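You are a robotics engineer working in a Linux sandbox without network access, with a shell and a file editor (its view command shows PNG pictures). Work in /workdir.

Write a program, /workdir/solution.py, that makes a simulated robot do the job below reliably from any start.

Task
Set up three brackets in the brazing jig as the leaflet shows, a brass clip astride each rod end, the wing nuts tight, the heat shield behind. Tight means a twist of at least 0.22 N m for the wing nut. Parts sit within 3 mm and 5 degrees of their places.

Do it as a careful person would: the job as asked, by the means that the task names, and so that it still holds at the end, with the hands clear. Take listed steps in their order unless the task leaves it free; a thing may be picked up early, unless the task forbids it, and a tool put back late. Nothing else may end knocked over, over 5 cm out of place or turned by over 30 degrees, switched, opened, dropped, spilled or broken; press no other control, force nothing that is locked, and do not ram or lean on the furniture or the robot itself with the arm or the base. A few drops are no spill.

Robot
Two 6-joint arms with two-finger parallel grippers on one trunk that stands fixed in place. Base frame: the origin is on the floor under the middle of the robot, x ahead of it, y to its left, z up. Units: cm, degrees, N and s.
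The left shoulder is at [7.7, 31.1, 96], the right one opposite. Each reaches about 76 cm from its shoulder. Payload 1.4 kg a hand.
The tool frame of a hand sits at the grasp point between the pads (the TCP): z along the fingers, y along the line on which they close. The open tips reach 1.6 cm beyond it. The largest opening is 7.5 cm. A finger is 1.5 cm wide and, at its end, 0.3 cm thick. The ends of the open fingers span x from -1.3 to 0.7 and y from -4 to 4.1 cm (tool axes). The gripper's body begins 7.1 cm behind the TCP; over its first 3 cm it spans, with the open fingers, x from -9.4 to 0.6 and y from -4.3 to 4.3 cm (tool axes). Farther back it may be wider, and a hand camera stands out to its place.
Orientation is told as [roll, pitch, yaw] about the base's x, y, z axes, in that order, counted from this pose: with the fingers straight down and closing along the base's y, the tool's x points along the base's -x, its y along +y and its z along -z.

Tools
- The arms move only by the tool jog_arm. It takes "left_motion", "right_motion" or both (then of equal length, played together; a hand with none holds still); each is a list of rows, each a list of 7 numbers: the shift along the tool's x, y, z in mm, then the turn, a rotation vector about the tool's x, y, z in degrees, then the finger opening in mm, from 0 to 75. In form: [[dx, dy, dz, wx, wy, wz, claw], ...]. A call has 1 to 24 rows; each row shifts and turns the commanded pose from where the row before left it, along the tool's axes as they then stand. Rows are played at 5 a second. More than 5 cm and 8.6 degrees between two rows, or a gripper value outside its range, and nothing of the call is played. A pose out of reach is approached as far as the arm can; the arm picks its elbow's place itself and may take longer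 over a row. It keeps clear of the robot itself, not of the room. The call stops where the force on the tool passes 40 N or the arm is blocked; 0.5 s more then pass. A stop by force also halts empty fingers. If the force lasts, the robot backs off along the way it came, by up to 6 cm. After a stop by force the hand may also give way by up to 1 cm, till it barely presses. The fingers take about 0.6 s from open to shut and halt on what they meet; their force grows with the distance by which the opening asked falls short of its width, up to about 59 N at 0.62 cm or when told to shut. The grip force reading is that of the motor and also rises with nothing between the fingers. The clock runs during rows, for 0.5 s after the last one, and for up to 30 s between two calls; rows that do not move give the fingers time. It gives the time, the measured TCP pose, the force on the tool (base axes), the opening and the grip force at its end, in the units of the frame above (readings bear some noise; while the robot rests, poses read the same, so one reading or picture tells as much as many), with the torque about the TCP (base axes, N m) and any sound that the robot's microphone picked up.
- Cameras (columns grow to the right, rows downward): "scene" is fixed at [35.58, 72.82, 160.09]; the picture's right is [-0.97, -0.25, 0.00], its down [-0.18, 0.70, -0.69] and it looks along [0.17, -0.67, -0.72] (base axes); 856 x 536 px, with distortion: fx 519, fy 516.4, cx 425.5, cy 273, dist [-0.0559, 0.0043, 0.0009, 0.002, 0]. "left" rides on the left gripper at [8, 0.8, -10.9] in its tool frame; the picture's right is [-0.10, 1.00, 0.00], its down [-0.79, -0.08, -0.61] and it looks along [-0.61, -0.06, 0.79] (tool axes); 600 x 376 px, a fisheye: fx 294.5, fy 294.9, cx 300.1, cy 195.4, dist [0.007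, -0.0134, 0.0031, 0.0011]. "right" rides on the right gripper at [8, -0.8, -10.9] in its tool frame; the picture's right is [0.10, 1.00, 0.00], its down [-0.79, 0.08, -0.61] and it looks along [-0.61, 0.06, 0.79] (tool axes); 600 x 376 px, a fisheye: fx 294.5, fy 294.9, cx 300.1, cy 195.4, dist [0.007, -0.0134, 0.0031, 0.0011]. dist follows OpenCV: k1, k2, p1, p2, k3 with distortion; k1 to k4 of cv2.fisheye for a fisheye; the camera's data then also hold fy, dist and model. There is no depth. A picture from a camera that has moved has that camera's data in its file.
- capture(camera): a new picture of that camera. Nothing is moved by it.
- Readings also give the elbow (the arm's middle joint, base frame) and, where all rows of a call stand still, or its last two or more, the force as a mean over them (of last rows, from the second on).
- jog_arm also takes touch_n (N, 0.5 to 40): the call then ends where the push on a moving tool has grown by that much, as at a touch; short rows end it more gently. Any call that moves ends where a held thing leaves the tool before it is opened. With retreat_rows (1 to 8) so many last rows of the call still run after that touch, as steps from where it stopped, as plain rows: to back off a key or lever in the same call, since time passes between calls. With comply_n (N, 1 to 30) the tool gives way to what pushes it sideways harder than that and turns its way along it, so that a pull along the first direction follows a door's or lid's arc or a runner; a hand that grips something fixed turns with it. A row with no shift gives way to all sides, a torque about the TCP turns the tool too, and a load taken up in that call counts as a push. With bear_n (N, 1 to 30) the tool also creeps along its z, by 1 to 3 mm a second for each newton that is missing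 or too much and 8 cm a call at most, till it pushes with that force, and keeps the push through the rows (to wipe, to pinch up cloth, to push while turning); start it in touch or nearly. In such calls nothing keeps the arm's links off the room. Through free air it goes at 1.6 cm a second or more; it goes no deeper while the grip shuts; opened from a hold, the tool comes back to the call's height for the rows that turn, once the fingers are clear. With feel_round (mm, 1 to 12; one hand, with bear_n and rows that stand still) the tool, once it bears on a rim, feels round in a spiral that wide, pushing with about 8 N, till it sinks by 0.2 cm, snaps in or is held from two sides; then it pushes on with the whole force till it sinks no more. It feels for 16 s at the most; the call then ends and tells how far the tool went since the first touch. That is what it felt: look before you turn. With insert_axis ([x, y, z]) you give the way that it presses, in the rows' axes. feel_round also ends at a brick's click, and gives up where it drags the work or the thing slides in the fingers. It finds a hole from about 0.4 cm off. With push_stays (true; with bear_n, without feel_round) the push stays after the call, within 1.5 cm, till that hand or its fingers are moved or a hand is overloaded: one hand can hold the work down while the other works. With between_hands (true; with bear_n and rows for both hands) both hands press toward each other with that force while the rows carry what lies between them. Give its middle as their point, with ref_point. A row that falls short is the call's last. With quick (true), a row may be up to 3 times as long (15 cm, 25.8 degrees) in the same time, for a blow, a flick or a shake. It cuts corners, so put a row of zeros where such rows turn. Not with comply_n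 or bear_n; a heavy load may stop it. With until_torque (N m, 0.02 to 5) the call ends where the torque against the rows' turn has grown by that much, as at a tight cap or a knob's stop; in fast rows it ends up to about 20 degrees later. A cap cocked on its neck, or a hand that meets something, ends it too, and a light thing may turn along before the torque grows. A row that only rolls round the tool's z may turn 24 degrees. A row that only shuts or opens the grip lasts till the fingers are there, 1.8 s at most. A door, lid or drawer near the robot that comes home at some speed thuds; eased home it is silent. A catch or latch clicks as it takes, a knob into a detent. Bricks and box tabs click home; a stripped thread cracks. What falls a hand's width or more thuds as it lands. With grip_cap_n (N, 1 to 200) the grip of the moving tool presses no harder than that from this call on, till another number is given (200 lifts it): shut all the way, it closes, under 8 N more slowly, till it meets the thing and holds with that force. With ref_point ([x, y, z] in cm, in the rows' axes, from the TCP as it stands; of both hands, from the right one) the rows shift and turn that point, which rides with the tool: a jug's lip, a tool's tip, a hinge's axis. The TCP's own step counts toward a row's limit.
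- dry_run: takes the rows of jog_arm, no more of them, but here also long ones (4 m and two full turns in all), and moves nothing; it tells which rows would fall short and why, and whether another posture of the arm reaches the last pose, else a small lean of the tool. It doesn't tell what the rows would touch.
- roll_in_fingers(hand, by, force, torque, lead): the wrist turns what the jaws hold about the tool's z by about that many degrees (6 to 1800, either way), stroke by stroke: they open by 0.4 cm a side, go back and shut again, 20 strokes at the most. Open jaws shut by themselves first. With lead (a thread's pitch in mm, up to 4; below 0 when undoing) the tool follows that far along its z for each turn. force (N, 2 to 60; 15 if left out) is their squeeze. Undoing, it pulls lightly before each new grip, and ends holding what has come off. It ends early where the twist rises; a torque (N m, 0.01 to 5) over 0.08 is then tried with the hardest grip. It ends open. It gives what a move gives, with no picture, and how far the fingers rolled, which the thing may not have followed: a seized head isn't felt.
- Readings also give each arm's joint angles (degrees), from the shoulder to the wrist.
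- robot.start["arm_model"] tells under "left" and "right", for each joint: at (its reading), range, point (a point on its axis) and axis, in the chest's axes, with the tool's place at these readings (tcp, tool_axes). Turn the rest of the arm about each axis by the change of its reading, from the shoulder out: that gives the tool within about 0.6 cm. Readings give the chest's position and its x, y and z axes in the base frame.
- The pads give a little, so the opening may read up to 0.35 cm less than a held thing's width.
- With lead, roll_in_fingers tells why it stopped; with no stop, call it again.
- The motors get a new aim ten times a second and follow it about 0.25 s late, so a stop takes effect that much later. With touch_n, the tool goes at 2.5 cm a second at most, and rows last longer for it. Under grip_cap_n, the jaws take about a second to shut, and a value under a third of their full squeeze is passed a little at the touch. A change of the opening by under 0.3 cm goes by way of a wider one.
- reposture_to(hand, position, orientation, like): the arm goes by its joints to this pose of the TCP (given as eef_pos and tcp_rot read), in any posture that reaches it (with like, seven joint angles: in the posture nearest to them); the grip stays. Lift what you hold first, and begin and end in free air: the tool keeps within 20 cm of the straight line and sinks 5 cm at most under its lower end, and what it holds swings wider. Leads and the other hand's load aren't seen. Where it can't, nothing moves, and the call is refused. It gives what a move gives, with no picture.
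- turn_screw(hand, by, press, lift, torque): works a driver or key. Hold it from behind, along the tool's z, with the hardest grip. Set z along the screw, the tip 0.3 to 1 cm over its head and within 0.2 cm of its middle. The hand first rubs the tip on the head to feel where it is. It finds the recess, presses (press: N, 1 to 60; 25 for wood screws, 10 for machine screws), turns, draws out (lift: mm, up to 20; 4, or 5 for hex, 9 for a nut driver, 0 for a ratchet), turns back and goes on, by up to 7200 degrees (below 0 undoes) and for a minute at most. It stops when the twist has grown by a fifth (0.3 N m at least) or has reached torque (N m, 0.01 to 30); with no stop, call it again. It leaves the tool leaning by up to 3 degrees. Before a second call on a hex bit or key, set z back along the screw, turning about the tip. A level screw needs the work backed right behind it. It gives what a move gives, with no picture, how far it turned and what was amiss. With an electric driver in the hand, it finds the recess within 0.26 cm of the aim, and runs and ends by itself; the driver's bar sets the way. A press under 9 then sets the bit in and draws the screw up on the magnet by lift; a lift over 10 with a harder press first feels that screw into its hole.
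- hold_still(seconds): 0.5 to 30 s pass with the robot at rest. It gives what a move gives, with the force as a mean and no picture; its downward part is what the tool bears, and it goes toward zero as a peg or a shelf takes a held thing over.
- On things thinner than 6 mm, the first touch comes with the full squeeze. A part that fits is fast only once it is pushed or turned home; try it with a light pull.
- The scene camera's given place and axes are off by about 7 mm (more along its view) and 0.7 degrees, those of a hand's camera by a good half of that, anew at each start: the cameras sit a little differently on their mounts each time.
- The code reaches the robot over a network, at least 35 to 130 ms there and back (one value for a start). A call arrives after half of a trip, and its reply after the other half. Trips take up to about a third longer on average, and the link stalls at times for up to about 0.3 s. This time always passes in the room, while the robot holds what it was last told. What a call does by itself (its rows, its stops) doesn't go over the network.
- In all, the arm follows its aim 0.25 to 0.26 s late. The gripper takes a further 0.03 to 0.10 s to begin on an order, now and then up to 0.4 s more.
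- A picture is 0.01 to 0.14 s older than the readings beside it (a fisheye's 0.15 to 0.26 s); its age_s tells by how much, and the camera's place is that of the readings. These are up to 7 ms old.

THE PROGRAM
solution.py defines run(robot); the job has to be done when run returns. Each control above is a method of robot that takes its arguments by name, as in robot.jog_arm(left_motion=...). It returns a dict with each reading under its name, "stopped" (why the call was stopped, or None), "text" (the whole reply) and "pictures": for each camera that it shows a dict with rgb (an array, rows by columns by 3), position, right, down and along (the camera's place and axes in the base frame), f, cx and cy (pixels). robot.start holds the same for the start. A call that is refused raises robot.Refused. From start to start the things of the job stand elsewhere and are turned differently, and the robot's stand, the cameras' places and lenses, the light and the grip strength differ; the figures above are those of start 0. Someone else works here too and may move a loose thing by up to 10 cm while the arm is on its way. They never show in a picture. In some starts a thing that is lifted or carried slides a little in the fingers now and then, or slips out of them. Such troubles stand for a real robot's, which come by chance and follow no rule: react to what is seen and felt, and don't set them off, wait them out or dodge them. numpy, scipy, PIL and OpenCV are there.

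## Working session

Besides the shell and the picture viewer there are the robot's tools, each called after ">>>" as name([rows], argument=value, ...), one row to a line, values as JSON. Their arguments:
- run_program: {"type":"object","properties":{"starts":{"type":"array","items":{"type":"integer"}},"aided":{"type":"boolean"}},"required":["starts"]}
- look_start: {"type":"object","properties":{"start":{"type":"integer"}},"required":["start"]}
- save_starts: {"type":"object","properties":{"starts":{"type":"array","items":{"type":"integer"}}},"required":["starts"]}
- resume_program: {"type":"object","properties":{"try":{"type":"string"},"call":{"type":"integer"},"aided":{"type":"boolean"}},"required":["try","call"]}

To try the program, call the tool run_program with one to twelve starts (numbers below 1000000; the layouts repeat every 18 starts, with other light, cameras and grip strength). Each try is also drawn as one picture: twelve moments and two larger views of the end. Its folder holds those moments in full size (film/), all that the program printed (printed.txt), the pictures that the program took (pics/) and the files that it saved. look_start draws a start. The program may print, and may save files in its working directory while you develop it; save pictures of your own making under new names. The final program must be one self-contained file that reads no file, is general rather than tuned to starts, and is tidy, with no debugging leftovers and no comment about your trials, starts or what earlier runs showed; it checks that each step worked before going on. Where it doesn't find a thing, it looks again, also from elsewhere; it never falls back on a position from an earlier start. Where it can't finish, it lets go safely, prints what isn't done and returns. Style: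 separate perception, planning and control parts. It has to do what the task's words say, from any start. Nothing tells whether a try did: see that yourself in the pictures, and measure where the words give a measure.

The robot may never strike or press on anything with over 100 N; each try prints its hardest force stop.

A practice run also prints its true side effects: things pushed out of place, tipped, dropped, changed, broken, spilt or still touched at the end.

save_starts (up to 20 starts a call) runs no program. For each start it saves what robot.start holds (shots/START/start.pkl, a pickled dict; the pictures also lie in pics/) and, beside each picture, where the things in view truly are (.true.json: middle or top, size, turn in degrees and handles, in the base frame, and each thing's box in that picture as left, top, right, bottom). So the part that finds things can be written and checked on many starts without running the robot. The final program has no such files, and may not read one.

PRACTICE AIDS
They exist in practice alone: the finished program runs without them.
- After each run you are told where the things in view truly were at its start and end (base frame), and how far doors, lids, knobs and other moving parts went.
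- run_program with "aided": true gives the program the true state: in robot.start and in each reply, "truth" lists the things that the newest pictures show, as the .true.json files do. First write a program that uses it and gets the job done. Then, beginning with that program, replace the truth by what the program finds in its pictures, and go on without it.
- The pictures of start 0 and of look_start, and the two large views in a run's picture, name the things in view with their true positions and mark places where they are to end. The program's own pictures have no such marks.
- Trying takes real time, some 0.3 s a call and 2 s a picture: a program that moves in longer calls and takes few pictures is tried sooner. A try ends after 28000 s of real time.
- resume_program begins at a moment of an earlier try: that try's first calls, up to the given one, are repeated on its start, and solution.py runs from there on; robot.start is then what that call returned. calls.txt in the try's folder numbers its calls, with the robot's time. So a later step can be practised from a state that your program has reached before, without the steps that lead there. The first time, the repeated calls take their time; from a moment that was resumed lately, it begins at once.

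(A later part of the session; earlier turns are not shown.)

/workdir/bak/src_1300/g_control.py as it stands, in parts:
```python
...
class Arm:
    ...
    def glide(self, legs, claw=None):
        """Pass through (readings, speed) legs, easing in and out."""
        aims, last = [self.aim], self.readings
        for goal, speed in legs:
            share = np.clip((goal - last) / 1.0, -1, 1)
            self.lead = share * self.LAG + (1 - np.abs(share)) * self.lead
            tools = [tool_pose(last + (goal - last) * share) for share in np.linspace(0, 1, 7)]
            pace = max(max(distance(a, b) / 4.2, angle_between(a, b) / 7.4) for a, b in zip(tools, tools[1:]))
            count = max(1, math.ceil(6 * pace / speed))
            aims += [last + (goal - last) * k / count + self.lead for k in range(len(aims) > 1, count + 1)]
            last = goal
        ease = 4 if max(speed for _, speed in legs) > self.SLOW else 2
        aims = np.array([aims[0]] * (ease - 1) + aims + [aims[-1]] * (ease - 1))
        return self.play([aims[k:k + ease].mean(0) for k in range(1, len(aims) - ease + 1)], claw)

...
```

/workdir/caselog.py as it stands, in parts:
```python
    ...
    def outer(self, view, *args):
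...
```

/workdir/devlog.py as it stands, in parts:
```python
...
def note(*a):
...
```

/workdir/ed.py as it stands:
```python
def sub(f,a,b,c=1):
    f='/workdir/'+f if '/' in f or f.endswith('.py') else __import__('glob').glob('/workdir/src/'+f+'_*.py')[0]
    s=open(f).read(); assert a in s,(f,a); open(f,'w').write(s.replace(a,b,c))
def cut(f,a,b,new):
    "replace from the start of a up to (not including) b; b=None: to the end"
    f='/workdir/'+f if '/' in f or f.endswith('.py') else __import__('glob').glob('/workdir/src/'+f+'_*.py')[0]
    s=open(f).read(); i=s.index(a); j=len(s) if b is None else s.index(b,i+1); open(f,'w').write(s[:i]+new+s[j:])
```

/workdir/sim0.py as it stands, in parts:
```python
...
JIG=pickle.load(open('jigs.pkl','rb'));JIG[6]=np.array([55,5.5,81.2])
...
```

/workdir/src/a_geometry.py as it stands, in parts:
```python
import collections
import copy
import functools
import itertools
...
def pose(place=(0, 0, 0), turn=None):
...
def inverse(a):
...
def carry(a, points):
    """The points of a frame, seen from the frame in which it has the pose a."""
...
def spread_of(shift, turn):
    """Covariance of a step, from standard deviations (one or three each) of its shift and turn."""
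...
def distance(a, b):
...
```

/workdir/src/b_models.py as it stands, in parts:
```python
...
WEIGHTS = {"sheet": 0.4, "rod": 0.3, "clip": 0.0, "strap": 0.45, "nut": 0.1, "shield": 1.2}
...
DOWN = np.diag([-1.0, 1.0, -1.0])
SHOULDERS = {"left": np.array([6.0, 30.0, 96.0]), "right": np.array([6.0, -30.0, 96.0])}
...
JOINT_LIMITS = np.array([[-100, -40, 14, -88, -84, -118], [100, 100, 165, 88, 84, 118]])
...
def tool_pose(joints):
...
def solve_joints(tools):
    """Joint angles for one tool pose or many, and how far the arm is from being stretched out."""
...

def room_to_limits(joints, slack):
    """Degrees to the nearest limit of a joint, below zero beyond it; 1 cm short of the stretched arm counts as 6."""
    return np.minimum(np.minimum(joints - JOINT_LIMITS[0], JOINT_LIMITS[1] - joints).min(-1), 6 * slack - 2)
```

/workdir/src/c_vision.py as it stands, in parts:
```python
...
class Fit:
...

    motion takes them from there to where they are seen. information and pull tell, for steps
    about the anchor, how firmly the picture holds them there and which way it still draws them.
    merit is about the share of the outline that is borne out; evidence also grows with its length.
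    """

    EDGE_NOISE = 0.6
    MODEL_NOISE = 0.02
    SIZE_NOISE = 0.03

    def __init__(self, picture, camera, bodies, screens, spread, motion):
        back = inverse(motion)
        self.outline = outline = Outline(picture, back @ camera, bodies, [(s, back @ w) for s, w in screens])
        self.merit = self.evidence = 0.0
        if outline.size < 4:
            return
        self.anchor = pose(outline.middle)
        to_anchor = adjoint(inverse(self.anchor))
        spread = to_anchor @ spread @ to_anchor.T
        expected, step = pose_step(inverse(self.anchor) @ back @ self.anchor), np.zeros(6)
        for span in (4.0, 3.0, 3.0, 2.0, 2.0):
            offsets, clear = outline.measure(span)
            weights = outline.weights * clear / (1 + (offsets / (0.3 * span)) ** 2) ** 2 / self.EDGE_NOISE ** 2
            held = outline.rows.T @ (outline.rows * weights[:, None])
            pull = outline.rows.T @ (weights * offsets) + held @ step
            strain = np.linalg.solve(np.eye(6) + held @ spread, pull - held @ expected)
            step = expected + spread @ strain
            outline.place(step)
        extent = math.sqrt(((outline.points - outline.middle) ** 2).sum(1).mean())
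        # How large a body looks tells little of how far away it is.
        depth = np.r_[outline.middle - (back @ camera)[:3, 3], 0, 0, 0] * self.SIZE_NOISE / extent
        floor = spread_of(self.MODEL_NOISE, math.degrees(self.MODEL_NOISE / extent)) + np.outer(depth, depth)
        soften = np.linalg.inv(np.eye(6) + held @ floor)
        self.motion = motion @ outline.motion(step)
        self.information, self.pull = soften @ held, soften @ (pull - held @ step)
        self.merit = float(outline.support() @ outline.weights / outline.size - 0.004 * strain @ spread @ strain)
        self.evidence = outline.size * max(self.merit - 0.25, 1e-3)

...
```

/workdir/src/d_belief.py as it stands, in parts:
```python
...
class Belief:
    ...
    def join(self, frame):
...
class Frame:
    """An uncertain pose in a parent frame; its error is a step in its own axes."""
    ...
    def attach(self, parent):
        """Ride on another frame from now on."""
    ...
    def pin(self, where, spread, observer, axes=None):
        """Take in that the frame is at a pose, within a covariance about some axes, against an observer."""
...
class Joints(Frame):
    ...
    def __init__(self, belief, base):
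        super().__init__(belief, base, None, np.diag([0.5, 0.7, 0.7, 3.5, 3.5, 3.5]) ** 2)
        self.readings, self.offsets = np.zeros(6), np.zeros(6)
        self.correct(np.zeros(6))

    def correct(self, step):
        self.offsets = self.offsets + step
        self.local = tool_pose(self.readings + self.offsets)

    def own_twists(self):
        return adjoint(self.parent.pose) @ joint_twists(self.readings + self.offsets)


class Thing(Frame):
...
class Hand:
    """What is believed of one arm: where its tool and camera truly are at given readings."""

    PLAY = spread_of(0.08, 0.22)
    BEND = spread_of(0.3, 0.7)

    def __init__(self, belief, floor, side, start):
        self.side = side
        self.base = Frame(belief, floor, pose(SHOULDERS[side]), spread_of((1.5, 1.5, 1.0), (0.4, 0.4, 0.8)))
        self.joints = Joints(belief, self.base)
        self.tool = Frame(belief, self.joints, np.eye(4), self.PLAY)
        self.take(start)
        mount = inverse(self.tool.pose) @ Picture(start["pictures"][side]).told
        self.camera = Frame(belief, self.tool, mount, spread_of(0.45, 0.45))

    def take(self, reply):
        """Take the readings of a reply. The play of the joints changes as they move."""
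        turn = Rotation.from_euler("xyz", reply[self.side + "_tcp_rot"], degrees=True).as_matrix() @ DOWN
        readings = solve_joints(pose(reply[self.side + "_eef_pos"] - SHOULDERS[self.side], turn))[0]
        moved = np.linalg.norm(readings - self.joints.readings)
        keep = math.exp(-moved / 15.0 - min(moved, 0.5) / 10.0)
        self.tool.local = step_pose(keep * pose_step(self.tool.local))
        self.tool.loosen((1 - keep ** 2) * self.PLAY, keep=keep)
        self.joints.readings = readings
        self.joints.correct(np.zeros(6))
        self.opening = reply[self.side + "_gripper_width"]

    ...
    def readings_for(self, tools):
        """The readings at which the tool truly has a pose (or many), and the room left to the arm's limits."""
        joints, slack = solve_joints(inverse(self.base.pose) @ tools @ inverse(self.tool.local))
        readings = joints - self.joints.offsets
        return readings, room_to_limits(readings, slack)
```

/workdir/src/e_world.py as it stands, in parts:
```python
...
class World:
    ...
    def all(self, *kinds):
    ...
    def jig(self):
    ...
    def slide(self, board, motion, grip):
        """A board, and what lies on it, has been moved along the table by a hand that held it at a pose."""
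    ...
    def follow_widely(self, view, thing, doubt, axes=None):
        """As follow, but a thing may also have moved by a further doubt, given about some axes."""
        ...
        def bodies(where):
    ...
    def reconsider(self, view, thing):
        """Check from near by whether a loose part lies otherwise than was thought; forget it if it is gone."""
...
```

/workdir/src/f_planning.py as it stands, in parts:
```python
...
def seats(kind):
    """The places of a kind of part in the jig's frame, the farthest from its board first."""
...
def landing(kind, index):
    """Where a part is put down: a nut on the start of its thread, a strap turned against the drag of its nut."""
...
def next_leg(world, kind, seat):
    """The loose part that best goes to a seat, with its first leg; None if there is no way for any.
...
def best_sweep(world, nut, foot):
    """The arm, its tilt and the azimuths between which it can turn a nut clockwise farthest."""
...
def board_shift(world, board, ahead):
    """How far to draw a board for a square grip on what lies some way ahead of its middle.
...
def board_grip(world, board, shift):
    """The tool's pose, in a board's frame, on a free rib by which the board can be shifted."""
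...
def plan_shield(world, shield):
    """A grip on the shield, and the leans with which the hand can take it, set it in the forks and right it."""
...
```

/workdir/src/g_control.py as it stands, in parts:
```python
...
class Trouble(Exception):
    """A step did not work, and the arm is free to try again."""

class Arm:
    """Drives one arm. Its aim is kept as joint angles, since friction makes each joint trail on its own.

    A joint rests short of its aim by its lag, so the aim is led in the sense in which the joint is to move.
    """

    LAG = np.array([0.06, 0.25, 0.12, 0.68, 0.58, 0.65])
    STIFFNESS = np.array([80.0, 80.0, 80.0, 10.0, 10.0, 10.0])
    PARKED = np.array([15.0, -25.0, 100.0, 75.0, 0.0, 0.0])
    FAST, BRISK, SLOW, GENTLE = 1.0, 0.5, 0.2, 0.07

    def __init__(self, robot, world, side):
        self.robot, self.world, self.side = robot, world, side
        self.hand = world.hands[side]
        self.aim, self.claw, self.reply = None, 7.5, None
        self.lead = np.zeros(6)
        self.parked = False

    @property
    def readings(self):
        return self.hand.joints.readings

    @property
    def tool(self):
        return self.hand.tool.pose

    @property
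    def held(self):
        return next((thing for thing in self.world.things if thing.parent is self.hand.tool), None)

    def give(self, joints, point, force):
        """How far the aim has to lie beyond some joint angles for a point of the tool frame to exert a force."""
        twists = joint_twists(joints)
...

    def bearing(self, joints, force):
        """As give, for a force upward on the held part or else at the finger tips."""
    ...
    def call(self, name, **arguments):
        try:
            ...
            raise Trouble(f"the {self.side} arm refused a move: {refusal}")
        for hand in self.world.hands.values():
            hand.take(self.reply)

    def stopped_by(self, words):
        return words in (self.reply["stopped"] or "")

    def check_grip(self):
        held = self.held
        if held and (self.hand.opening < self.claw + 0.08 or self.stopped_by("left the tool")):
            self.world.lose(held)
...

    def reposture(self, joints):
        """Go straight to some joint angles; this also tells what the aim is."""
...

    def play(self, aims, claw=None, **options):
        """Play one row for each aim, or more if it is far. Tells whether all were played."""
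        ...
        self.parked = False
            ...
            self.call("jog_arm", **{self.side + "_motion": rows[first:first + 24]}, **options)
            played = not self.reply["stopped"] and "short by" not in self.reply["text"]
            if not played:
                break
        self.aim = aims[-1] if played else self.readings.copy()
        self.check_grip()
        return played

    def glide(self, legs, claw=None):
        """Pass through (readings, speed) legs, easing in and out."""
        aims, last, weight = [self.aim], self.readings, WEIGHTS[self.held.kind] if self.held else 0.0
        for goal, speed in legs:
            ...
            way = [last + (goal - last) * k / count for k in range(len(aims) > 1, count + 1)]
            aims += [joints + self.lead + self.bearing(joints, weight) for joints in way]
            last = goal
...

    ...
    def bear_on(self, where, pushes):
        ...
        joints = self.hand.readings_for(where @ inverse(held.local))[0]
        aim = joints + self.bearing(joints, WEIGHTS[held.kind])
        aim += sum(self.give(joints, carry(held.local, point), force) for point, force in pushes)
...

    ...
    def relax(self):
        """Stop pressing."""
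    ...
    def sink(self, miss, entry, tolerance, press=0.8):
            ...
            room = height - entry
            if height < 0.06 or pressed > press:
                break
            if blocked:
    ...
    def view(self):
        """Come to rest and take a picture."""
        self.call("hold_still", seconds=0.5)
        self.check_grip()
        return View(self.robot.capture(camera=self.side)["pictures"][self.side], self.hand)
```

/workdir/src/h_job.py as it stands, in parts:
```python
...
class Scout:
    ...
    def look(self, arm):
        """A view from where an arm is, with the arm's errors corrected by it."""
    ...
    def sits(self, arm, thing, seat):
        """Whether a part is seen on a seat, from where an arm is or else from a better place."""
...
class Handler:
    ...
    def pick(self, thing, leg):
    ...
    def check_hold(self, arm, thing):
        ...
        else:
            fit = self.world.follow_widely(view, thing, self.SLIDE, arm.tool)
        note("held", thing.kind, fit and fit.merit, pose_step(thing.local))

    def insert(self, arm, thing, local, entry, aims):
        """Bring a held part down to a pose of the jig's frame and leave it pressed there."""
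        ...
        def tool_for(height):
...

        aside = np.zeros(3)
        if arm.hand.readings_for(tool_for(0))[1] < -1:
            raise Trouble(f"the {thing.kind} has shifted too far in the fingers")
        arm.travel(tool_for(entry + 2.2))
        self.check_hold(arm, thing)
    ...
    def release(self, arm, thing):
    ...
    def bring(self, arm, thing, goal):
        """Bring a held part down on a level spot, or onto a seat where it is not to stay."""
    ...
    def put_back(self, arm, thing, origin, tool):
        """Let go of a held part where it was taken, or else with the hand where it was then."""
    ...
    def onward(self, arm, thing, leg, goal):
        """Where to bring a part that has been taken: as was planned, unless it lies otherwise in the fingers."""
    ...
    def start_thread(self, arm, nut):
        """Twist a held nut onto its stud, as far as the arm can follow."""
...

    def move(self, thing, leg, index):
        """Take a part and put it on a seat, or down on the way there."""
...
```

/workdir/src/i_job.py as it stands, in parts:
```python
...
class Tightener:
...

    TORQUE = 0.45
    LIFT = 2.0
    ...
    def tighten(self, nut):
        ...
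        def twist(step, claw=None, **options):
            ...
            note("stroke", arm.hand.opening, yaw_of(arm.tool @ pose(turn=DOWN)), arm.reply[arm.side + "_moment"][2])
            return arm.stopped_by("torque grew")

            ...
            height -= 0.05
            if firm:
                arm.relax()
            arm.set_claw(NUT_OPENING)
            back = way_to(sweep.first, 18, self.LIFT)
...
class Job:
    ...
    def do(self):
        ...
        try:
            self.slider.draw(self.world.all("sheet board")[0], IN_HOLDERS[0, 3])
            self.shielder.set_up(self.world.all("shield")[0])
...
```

```bash
cd /workdir && python3 - <<'E'
from ed import *
sub('d','''    BEND = spread_of(0.3, 0.7)
''','''    BEND = spread_of(0.3, 0.7)
    UPRIGHT = solve_joints(pose((42.0, 0.0, -6.0), DOWN))[0]
''')
sub('d','''        self.tool = Frame(belief, self.joints, np.eye(4), self.PLAY)
        self.take(start)
''','''        self.tool = Frame(belief, self.joints, np.eye(4), self.PLAY)
        # With the fingers straight down, the place of the tool is read to within some millimetres.
        self.joints.move_to(self.UPRIGHT)
        self.joints.pin(self.joints.pose, spread_of(0.35, 1000.0), floor)
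        self.take(start)
''')
sub('d','''        self.joints.readings = readings
        self.joints.correct(np.zeros(6))
''','''        self.joints.move_to(readings)
''')
sub('d','''        self.readings, self.offsets = np.zeros(6), np.zeros(6)
        self.correct(np.zeros(6))

    def correct(self, step):
        self.offsets = self.offsets + step
        self.local = tool_pose(self.readings + self.offsets)
''','''        self.offsets = np.zeros(6)
        self.move_to(np.zeros(6))

    def move_to(self, readings):
        self.readings = readings
        self.local = tool_pose(readings + self.offsets)

    def correct(self, step):
        self.offsets = self.offsets + step
        self.move_to(self.readings)
''')
sub('d','''        """The readings at which the tool truly has a pose (or many), and the room left to the arm's limits."""
        joints, slack = solve_joints(inverse(self.base.pose) @ tools @ inverse(self.tool.local))
        readings = joints - self.joints.offsets
        return readings, room_to_limits(readings, slack)
''','''        """The readings at which the tool truly has a pose (or many), and the room left to the arm's limits.

        The controller holds the readings to those limits, and the arm's own stops hold the true joints.
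        """
        joints, slack = solve_joints(inverse(self.base.pose) @ tools @ inverse(self.tool.local))
        readings = joints - self.joints.offsets
        true_room = room_to_limits(*solve_joints(pose(-SHOULDERS[self.side]) @ tools), 2.0)
        return readings, np.minimum(room_to_limits(readings, slack), true_room)
''')
cut('b','def room_to_limits',None,'''def room_to_limits(joints, slack, beyond=0.0):
    """Degrees to the nearest limit of a joint, below zero past it; 1 cm short of the stretched arm counts as 4."""
    return np.minimum(np.minimum(joints - JOINT_LIMITS[0], JOINT_LIMITS[1] - joints).min(-1) + beyond, 6 * slack - 2)
''')
# resync after stops
sub('g','''class Arm:
''','''class OutOfReach(Trouble):
    """The arm cannot bring what it holds to its goal."""


class Arm:
''')
sub('g','self.aim, self.claw, self.reply = None, 7.5, None','self.aim, self.claw, self.reply, self.stop = None, 7.5, None, ""')
sub('g','''        for hand in self.world.hands.values():
            hand.take(self.reply)

    def stopped_by(self, words):
        return words in (self.reply["stopped"] or "")
''','''        self.stop = self.reply["stopped"] or ""
        for hand in self.world.hands.values():
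            hand.take(self.reply)
''')
sub('g','self.stopped_by("left the tool")','"left the tool" in self.stop')
sub('g','''    def play(self, aims''','''    def recover(self):
        """After a stop the aim is no longer known; set it anew where the arm is."""
        stop, self.aim = self.stop, np.clip(self.readings, JOINT_LIMITS[0] + 1, JOINT_LIMITS[1] - 1)
        note("recover", stop[:60])
        with contextlib.suppress(Trouble):
            self.reposture(self.aim + self.bearing(self.aim, self.load))
        self.stop = stop

    def play(self, aims''')
sub('g','''    def give(self, joints''','''    @property
    def load(self):
        return WEIGHTS[self.held.kind] if self.held else 0.0

    def give(self, joints''')
sub('g','aims, last, weight = [self.aim], self.readings, WEIGHTS[self.held.kind] if self.held else 0.0','aims, last = [self.aim], self.readings')
sub('g','self.bearing(joints, weight) for','self.bearing(joints, self.load) for')
sub('g','self.bearing(joints, WEIGHTS[held.kind])','self.bearing(joints, self.load)')
sub('g','''played = not self.reply["stopped"] and "short by" not in self.reply["text"]
            if not played:
                break
        self.aim = aims[-1] if played else self.readings.copy()
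        self.check_grip()
        return played
''','''played = not self.stop and "short by" not in self.reply["text"]
            if not played:
                break
        self.aim = aims[-1]
        if not played:
            self.recover()
        self.check_grip()
        return played
''')
sub('g','''        self.call("hold_still", seconds=0.5)
''','''        self.call("hold_still", seconds=0.5)
        if self.stop:
            self.recover()
''')
sub('a','import collections\n','import collections\nimport contextlib\n')
sub('g','''            if height < 0.06 or pressed > press:
''','''            if height < 0.06 or pressed > press + (0.0 if blocked else 0.8):
''')
sub('i','return arm.stopped_by("torque grew")','return "torque grew" in arm.stop')
sub('i','''            if firm:
                arm.relax()
''','')
sub('i','TORQUE = 0.45','TORQUE = 0.5')
# clips in the fingers
sub('h','''        else:
            fit = self.world.follow_widely(view, thing, self.SLIDE, arm.tool)
''','''        elif thing.kind == "clip":
            # It is too small to show how far from the camera it is, so it is taken to slide only up or down.
            down = np.r_[0.4 * arm.tool[2, :3], 0, 0, 0]
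            doubt = spread_of((0.05, 0.02, 0.05), (1.5, 8.0, 1.5)) + np.outer(down, down)
            fit = self.world.follow_widely(view, thing, doubt, pose(thing.centre, arm.tool[:3, :3]))
        else:
            fit = self.world.follow_widely(view, thing, self.SLIDE, arm.tool)
''')
sub('c','''        depth = np.r_[outline.middle - (back @ camera)[:3, 3], 0, 0, 0] * self.SIZE_NOISE / extent
''','''        size_noise = self.BRASS_SIZE_NOISE if bodies[0][0].brass else self.SIZE_NOISE
        depth = np.r_[outline.middle - (back @ camera)[:3, 3], 0, 0, 0] * size_noise / extent
''')
sub('c','''    SIZE_NOISE = 0.03
''','''    SIZE_NOISE = 0.03
    BRASS_SIZE_NOISE = 0.15
''')
# out of reach -> plan anew
sub('h','''        aside = np.zeros(3)
        if arm.hand.readings_for(tool_for(0))[1] < -1:
            raise Trouble(f"the {thing.kind} has shifted too far in the fingers")
''','''        def check_reach():
            if arm.hand.readings_for(tool_for(0))[1] < -1:
                raise OutOfReach(f"the place of a {thing.kind} is out of reach")

        aside = np.zeros(3)
        check_reach()
''')
sub('h','''                if arm.hand.readings_for(tool_for(0))[1] < -1:
                    raise Trouble(f"the {thing.kind} has shifted too far in the fingers")
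''','''                check_reach()
''')
cut('h','    def move(self, thing, leg, index)',None,'''    def deliver(self, arm, thing, leg, place):
        """Bring a held part to a place of the jig's frame, or else down on the way there. Tells which."""
        seat = self.world.jig.pose @ place
        goal = self.onward(arm, thing, leg, seat)
        if distance(goal, seat) > 0.1:
            self.bring(arm, thing, goal)
            return False
        self.insert(arm, thing, inverse(self.world.jig.pose) @ goal, self.ENTRY[thing.kind], self.AIMS)
        return True

    def move(self, thing, leg, index):
        """Take a part and put it on a seat, or down on the way there."""
        world, kind, origin, place = self.world, thing.kind, thing.pose, landing(thing.kind, index)
        local, arm = inverse(world.jig.pose) @ leg.goal, self.pick(thing, leg)
        try:
            try:
                final = self.deliver(arm, thing, leg._replace(goal=world.jig.pose @ local), place)
            except OutOfReach:
                note("trouble", "plan anew")
                final = self.deliver(arm, thing, leg._replace(goal=world.jig.pose @ local), place)
        except Trouble:
            if arm.held:
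                self.put_back(arm, thing, origin, leg.tool)
            raise
        if final and kind == "nut":
            self.start_thread(arm, thing)
        self.release(arm, thing)
        if not final:
            world.reconsider(self.scout.look(arm), thing)
        elif self.scout.sits(arm, thing, place):
            thing.seat = index
        else:
            raise Trouble(f"a {kind} does not sit right")
''')
sub('i','IN_HOLDERS[0, 3])','IN_HOLDERS[0, 3] + 3.0)')
E
grep -n "stopped_by" src/*.py; cat > t56.py <<'E'
from sim0 import *
def setoff(W,side,off):
    h=W.hands[side];h.joints.offsets=np.array([0,.4,.3,off,0,0.]);q=Hand.UPRIGHT
    h.base.local=pose(SHOULDERS[side]+tool_pose(q)[:3,3]-tool_pose(q+h.joints.offsets)[:3,3]);h.joints.move_to(h.joints.readings)
for n in map(int,sys.argv[1].split(',')):
  for off in map(float,sys.argv[2].split(',')):
    W=world(n);t0=time.time();out=[]
    for s in W.hands: setoff(W,s,off)
    B=W.all('sheet board')[0]
    def draw(a):
        sh=board_shift(W,B,a);g=board_grip(W,B,sh)
        if g is None and abs(sh[0])>1.2: return 'NOGRIP'
        W.slide(B,pose(sh),B.pose);return '%.0f'%sh[0]
    for kind in('sheet','rod','clip','strap','nut'):
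        txt=kind+':'
        for i,seat in enumerate(seats(kind)):
            seat=W.jig.pose@landing(kind,i);s=''
            for k in range(4):
                m=next_leg(W,kind,seat)
                if m is None: s+='X';break
                th,leg=m
                s+='%s'%(leg.side[0])+('%.0f'%leg.cost if k==0 else '')
                th.attach(W.floor);th.local=leg.goal
                if distance(leg.goal,seat)<.1: th.seat=i;break
            if kind=='nut' and m:
                sw=best_sweep(W,th,carry(W.jig.pose@seats('nut')[i],np.zeros(3)));s+='(%s)'%(sw and '%s%d'%(sw.side[0],sw.first-sw.last))
            txt+=' '+s
            if kind=='sheet' and i==0: txt+='[%s]'%draw(3.1)
        out.append(txt)
    d=draw(16);p=plan_shield(W,W.all('shield')[0])
    print(n,off,JIG[n][:2].round(0),' | '.join(out),'| shield',d,p and (p.side,p[2:]),'%.0fs'%(time.time()-t0),flush=True)
E
(timeout 560 python3 t56.py 14,0 7,-6 > /tmp/a.txt 2>&1 &  timeout 560 python3 t56.py 15,17,10 7,-6 > /tmp/b.txt 2>&1; wait); cat /tmp/a.txt /tmp/b.txt
```

```text
14 7.0 [59. -6.] sheet: l13r[-8] l9 l8 | rod: r8 r7 r7 | clip: r11 l15r l9 l9 l9 l8 | strap: l7 r8 r7 | nut: r8(l110) r7(r110) r7(r125) | shield -10 ('left', (0, 34, 46)) 46s
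14 -6.0 [59. -6.] sheet: l15r[-8] l10 l10 | rod: r8 r7 r7 | clip: l15r l15r l9 l9 l9 l9 | strap: l7 r8 r7 | nut: r14l(l105) r7(r105) r7(r125) | shield -10 ('left', (4, 42, 52)) 52s
0 7.0 [62. -4.] sheet: l18r[-8] l11 l9 | rod: r10 r7 r7 | clip: l15r l15r l9 l9 l9 l9 | strap: r8 r6 r6 | nut: r14l(l105) r7(r105) r7(r110) | shield -6 ('left', (6, 48, 58)) 48s
0 -6.0 [62. -4.] sheet: l24r[-8] l14 l11 | rod: r15l r7 r8 | clip: l15r l15r l9 l9 l9 l9 | strap: r13l r6 r6 | nut: r14l(l80) r8(r70) r8(r105) | shield -6 None 69s
15 7.0 [ 60. -11.] sheet: l13r[-6] l10 l7 | rod: r7 r7 r7 | clip: r9 r9 r9 l9 l9 l9 | strap: r6 r6 r7 | nut: r7(l105) r7(r110) r7(r125) | shield -8 ('left', (2, 38, 52)) 37s
15 -6.0 [ 60. -11.] sheet: l17r[-6] l12 l9 | rod: r8 r7 r9 | clip: r9 r9 r10 l9 l9 l9 | strap: r7 r6 r7 | nut: r8(l75) r7(r105) r7(r115) | shield -8 ('left', (6, 46, 58)) 40s
17 7.0 [56.  9.] sheet: l9[-6] l8 l7 | rod: r14l r8 r7 | clip: l9 l9 l8 l8 l8 l8 | strap: l7 r7 r6 | nut: l7(l140) r8(l125) r7(r120) | shield -13 ('left', (0, 22, 28)) 38s
17 -6.0 [56.  9.] sheet: l9[-6] l8 l11 | rod: r14l r8 r7 | clip: l9 l9 l8 l8 l8 l8 | strap: l9 r7 r6 | nut: l7(l140) l8(l125) r7(r105) | shield -13 ('left', (4, 26, 34)) 36s
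10 7.0 [60. -6.] sheet: l14r[-10] l10 l8 | rod: r8 r7 r7 | clip: r11 l15r l9 l9 l9 l9 | strap: l6 r6 r6 | nut: r14l(l105) r7(r105) r7(r125) | shield -8 ('left', (4, 36, 48)) 38s
10 -6.0 [60. -6.] sheet: l18r[-10] l11 l10 | rod: r9 r7 r7 | clip: l15r l15r l9 l9 l9 l9 | strap: l6 r6 r6 | nut: r14l(l105) r7(r105) r7(r115) | shield -8 ('left', (8, 44, 56)) 41s
```

```bash
cd /workdir && ls && cat build.sh && wc -l src/*.py && cat xa.py xb.py && cat devlog.py caselog.py && free -m && nproc
```

```text
__pycache__
bak
build.sh
cal.pkl
cams0.pkl
caselog.py
cases.py
ctl.pkl
dev.py
devlog.py
e.py
ed.py
fing.pkl
jig1.pkl
jig3.pkl
jigs.pkl
lib0.py
looks.py
mkstate.py
mont.py
notes.py
old
ov.py
pf.pkl
pf2.pkl
pics
pv.py
replay.py
rp.py
runs
s.py
shots
sim0.py
solution.py
src
st.py
start0
t22.py
t30.py
t31.py
t40.py
t41.py
t42.py
t43.py
t44.py
t45.py
t46.py
t47.py
t48.py
t49.py
t50.py
t51.py
t52.py
t53.py
t54.py
t55.py
t56.py
v
x9.py
xa.py
xb.py
xc.py
#!/bin/bash
# build.sh x1.py : dev build;  build.sh : final build
cd /workdir
if [ -n "$1" ]; then cat src/[a-z]_*.py > solution.py; echo >> solution.py; echo "def run_job(robot): return _job(robot)
_job = globals().get('run')" >> solution.py; cat "$@" devlog.py caselog.py >> solution.py; else cat src/[a-z]_*.py > solution.py; fi
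python3 -m py_compile solution.py && wc -l solution.py
   234 src/a_geometry.py
   202 src/b_models.py
   281 src/c_vision.py
   182 src/d_belief.py
   417 src/e_world.py
   459 src/f_planning.py
   252 src/g_control.py
   359 src/h_job.py
   292 src/i_job.py
  2678 total
def main(robot): run_job(robot)
MAXCALLS=330
def main(robot):
    global save
    J=Job(robot);W=J.world;J.scout.survey()
    J.fill('sheet',0);save(J)
    J.slider.draw(W.all('sheet board')[0],13.0);save(J)
    off=.45*(1 if W.jig.pose[1,3]<-7 else -1)
    def lower(arm,shield,lean):
        end=-1 if off>0 else 1
        level,tipped=in_forks(lean),one_end_in_forks(lean,end)
        J.handler.insert(arm,shield,shifted(tipped,off*Y),2.74-carry(level,shield.shape.corners)[:,2].min(),Handler.AIMS)
        arm.bear_on(W.jig.pose@shifted(level,off*Y),[(11.5*Y,-.5*Z),(-11.5*Y,-.5*Z)]);J.handler.check_hold(arm,shield)
    J.shielder.lower=lower;save=lambda j:0
    try: J.shielder.set_up(W.all('shield')[0])
    except Trouble as e: print(e)


import pickle, time, traceback
np.set_printoptions(precision=2, suppress=True, linewidth=200)
class Logged:
    def __init__(s, robot):
        s._r, s.start, s.Refused = robot, robot.start, robot.Refused
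        s.log = [('start', {}, s.thin(robot.start))]
    def thin(s, r):
        r = dict(r)
        if r.get('pictures'): r['pictures'] = {k: {a: b for a, b in v.items() if a != 'rgb'} for k, v in r['pictures'].items()}
        return r
    def __getattr__(s, n):
        def f(**k):
            if len(s.log) > globals().get('MAXCALLS', 1e9): raise SystemError('enough')
            snap(s)
            r = getattr(s._r, n)(**k); s.log.append((n, k, s.thin(r))); return r
        return f
NOTES, STATES, BASE, JOBS, SNAPS = [], {}, [0], [], {}
_init = Job.__init__
def _remember(self, robot): _init(self, robot); JOBS.append(self)
Job.__init__ = _remember
def snap(s):
    if JOBS and s.log[-1][0] == 'capture':
        W = JOBS[-1].world; h = W.hands[s.log[-1][1]['camera']]
        SNAPS[len(s.log) - 1] = (h.side, h.camera.pose, h.tool.pose, h.opening, [(t.kind, t.pose) for t in W.things])
def note(*a):
    NOTES.append((len(ROBOT.log) - 1, a))
def _ids(robot):
    ids = {id(v): ('shape', k) for k, v in SHAPES.items()}; ids[id(robot)] = ('robot', 0)
    ids.update({id(v): ('class', k) for k, v in globals().items() if isinstance(v, type) and k[0].isupper() and k != 'Rotation'})
    return ids
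def dumps(J):
    import io, copyreg
    f = io.BytesIO(); ids = _ids(J.arms['left'].robot)
    class P(pickle.Pickler):
        def persistent_id(s, o): return ids.get(id(o))
    for a in J.arms.values(): a.reply = a.reply and {k: v for k, v in a.reply.items() if k != 'pictures'}
    P(f).dump(J); return f.getvalue()
def save(J):
    if 'ROBOT' in globals(): STATES[BASE[0] + len(ROBOT.log) - 1] = dumps(J); note('saved', BASE[0] + len(ROBOT.log) - 1)
def restore(robot, run, call):
    import io, glob
    class U(pickle.Unpickler):
        def persistent_load(s, p): return SHAPES[p[1]] if p[0] == 'shape' else robot if p[0] == 'robot' else globals()[p[1]]
    BASE[0] = call
    JOBS.append(U(io.BytesIO(pickle.load(open(glob.glob('/workdir/runs/' + run + '/states.pkl')[0], 'rb'))[call])).load())
    return JOBS[-1]
def truth(name, near):
    T = [t for l in ROBOT.log[-1:] for t in l[2].get('truth', []) if name in t['name']]
    T = min(T, key=lambda t: np.linalg.norm(np.array(t['centre']) - near), default=None)
    return T and np.array([*T['centre'], T['yaw'], T['tilt']], float)
def run(robot):
    global ROBOT
    ROBOT = Logged(robot); t = time.time(); c = time.process_time()
    try: main(ROBOT)
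    except SystemError: pass
    except Exception: traceback.print_exc(limit=-4)
    snap(ROBOT); pickle.dump(SNAPS, open('snaps.pkl', 'wb'))
    pickle.dump((ROBOT.log, NOTES), open('log.pkl', 'wb')); pickle.dump(STATES, open('states.pkl', 'wb'))
    print('real %.0f cpu %.0f calls %d' % (time.time() - t, time.process_time() - c, len(ROBOT.log)))

CASES, _depth = [], [0]
def _record(name):
    inner = getattr(World, name)
    def outer(self, view, *args):
        if not _depth[0]:
            import io, zlib
            f = io.BytesIO(); ids = {id(v): ('shape', k) for k, v in SHAPES.items()}
            ids.update({id(v): ('class', k) for k, v in globals().items() if isinstance(v, type) and k[0].isupper() and k != 'Rotation'})
            class P(pickle.Pickler):
                def persistent_id(s, o): return ids.get(id(o))
            P(f).dump((self, args))
            CASES.append((len(ROBOT.log) - 1, name, getattr(args[0], 'kind', args[0]) if args else '', zlib.compress(f.getvalue(), 1)))
        _depth[0] += 1
        try: return inner(self, view, *args)
        finally: _depth[0] -= 1
    setattr(World, name, outer)
for _n in ('follow_widely', 'follow_held', 'reconsider', 'sits', 'choose', 'discover', 'follow_parts'):
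    if hasattr(World, _n): _record(_n)
_run = run
def run(robot):
    _run(robot); pickle.dump(CASES, open('cases.pkl', 'wb'))
               total        used        free      shared  buff/cache   available
Mem:            3984         366        3498          13         353        3618
Swap:              0           0           0
2
```

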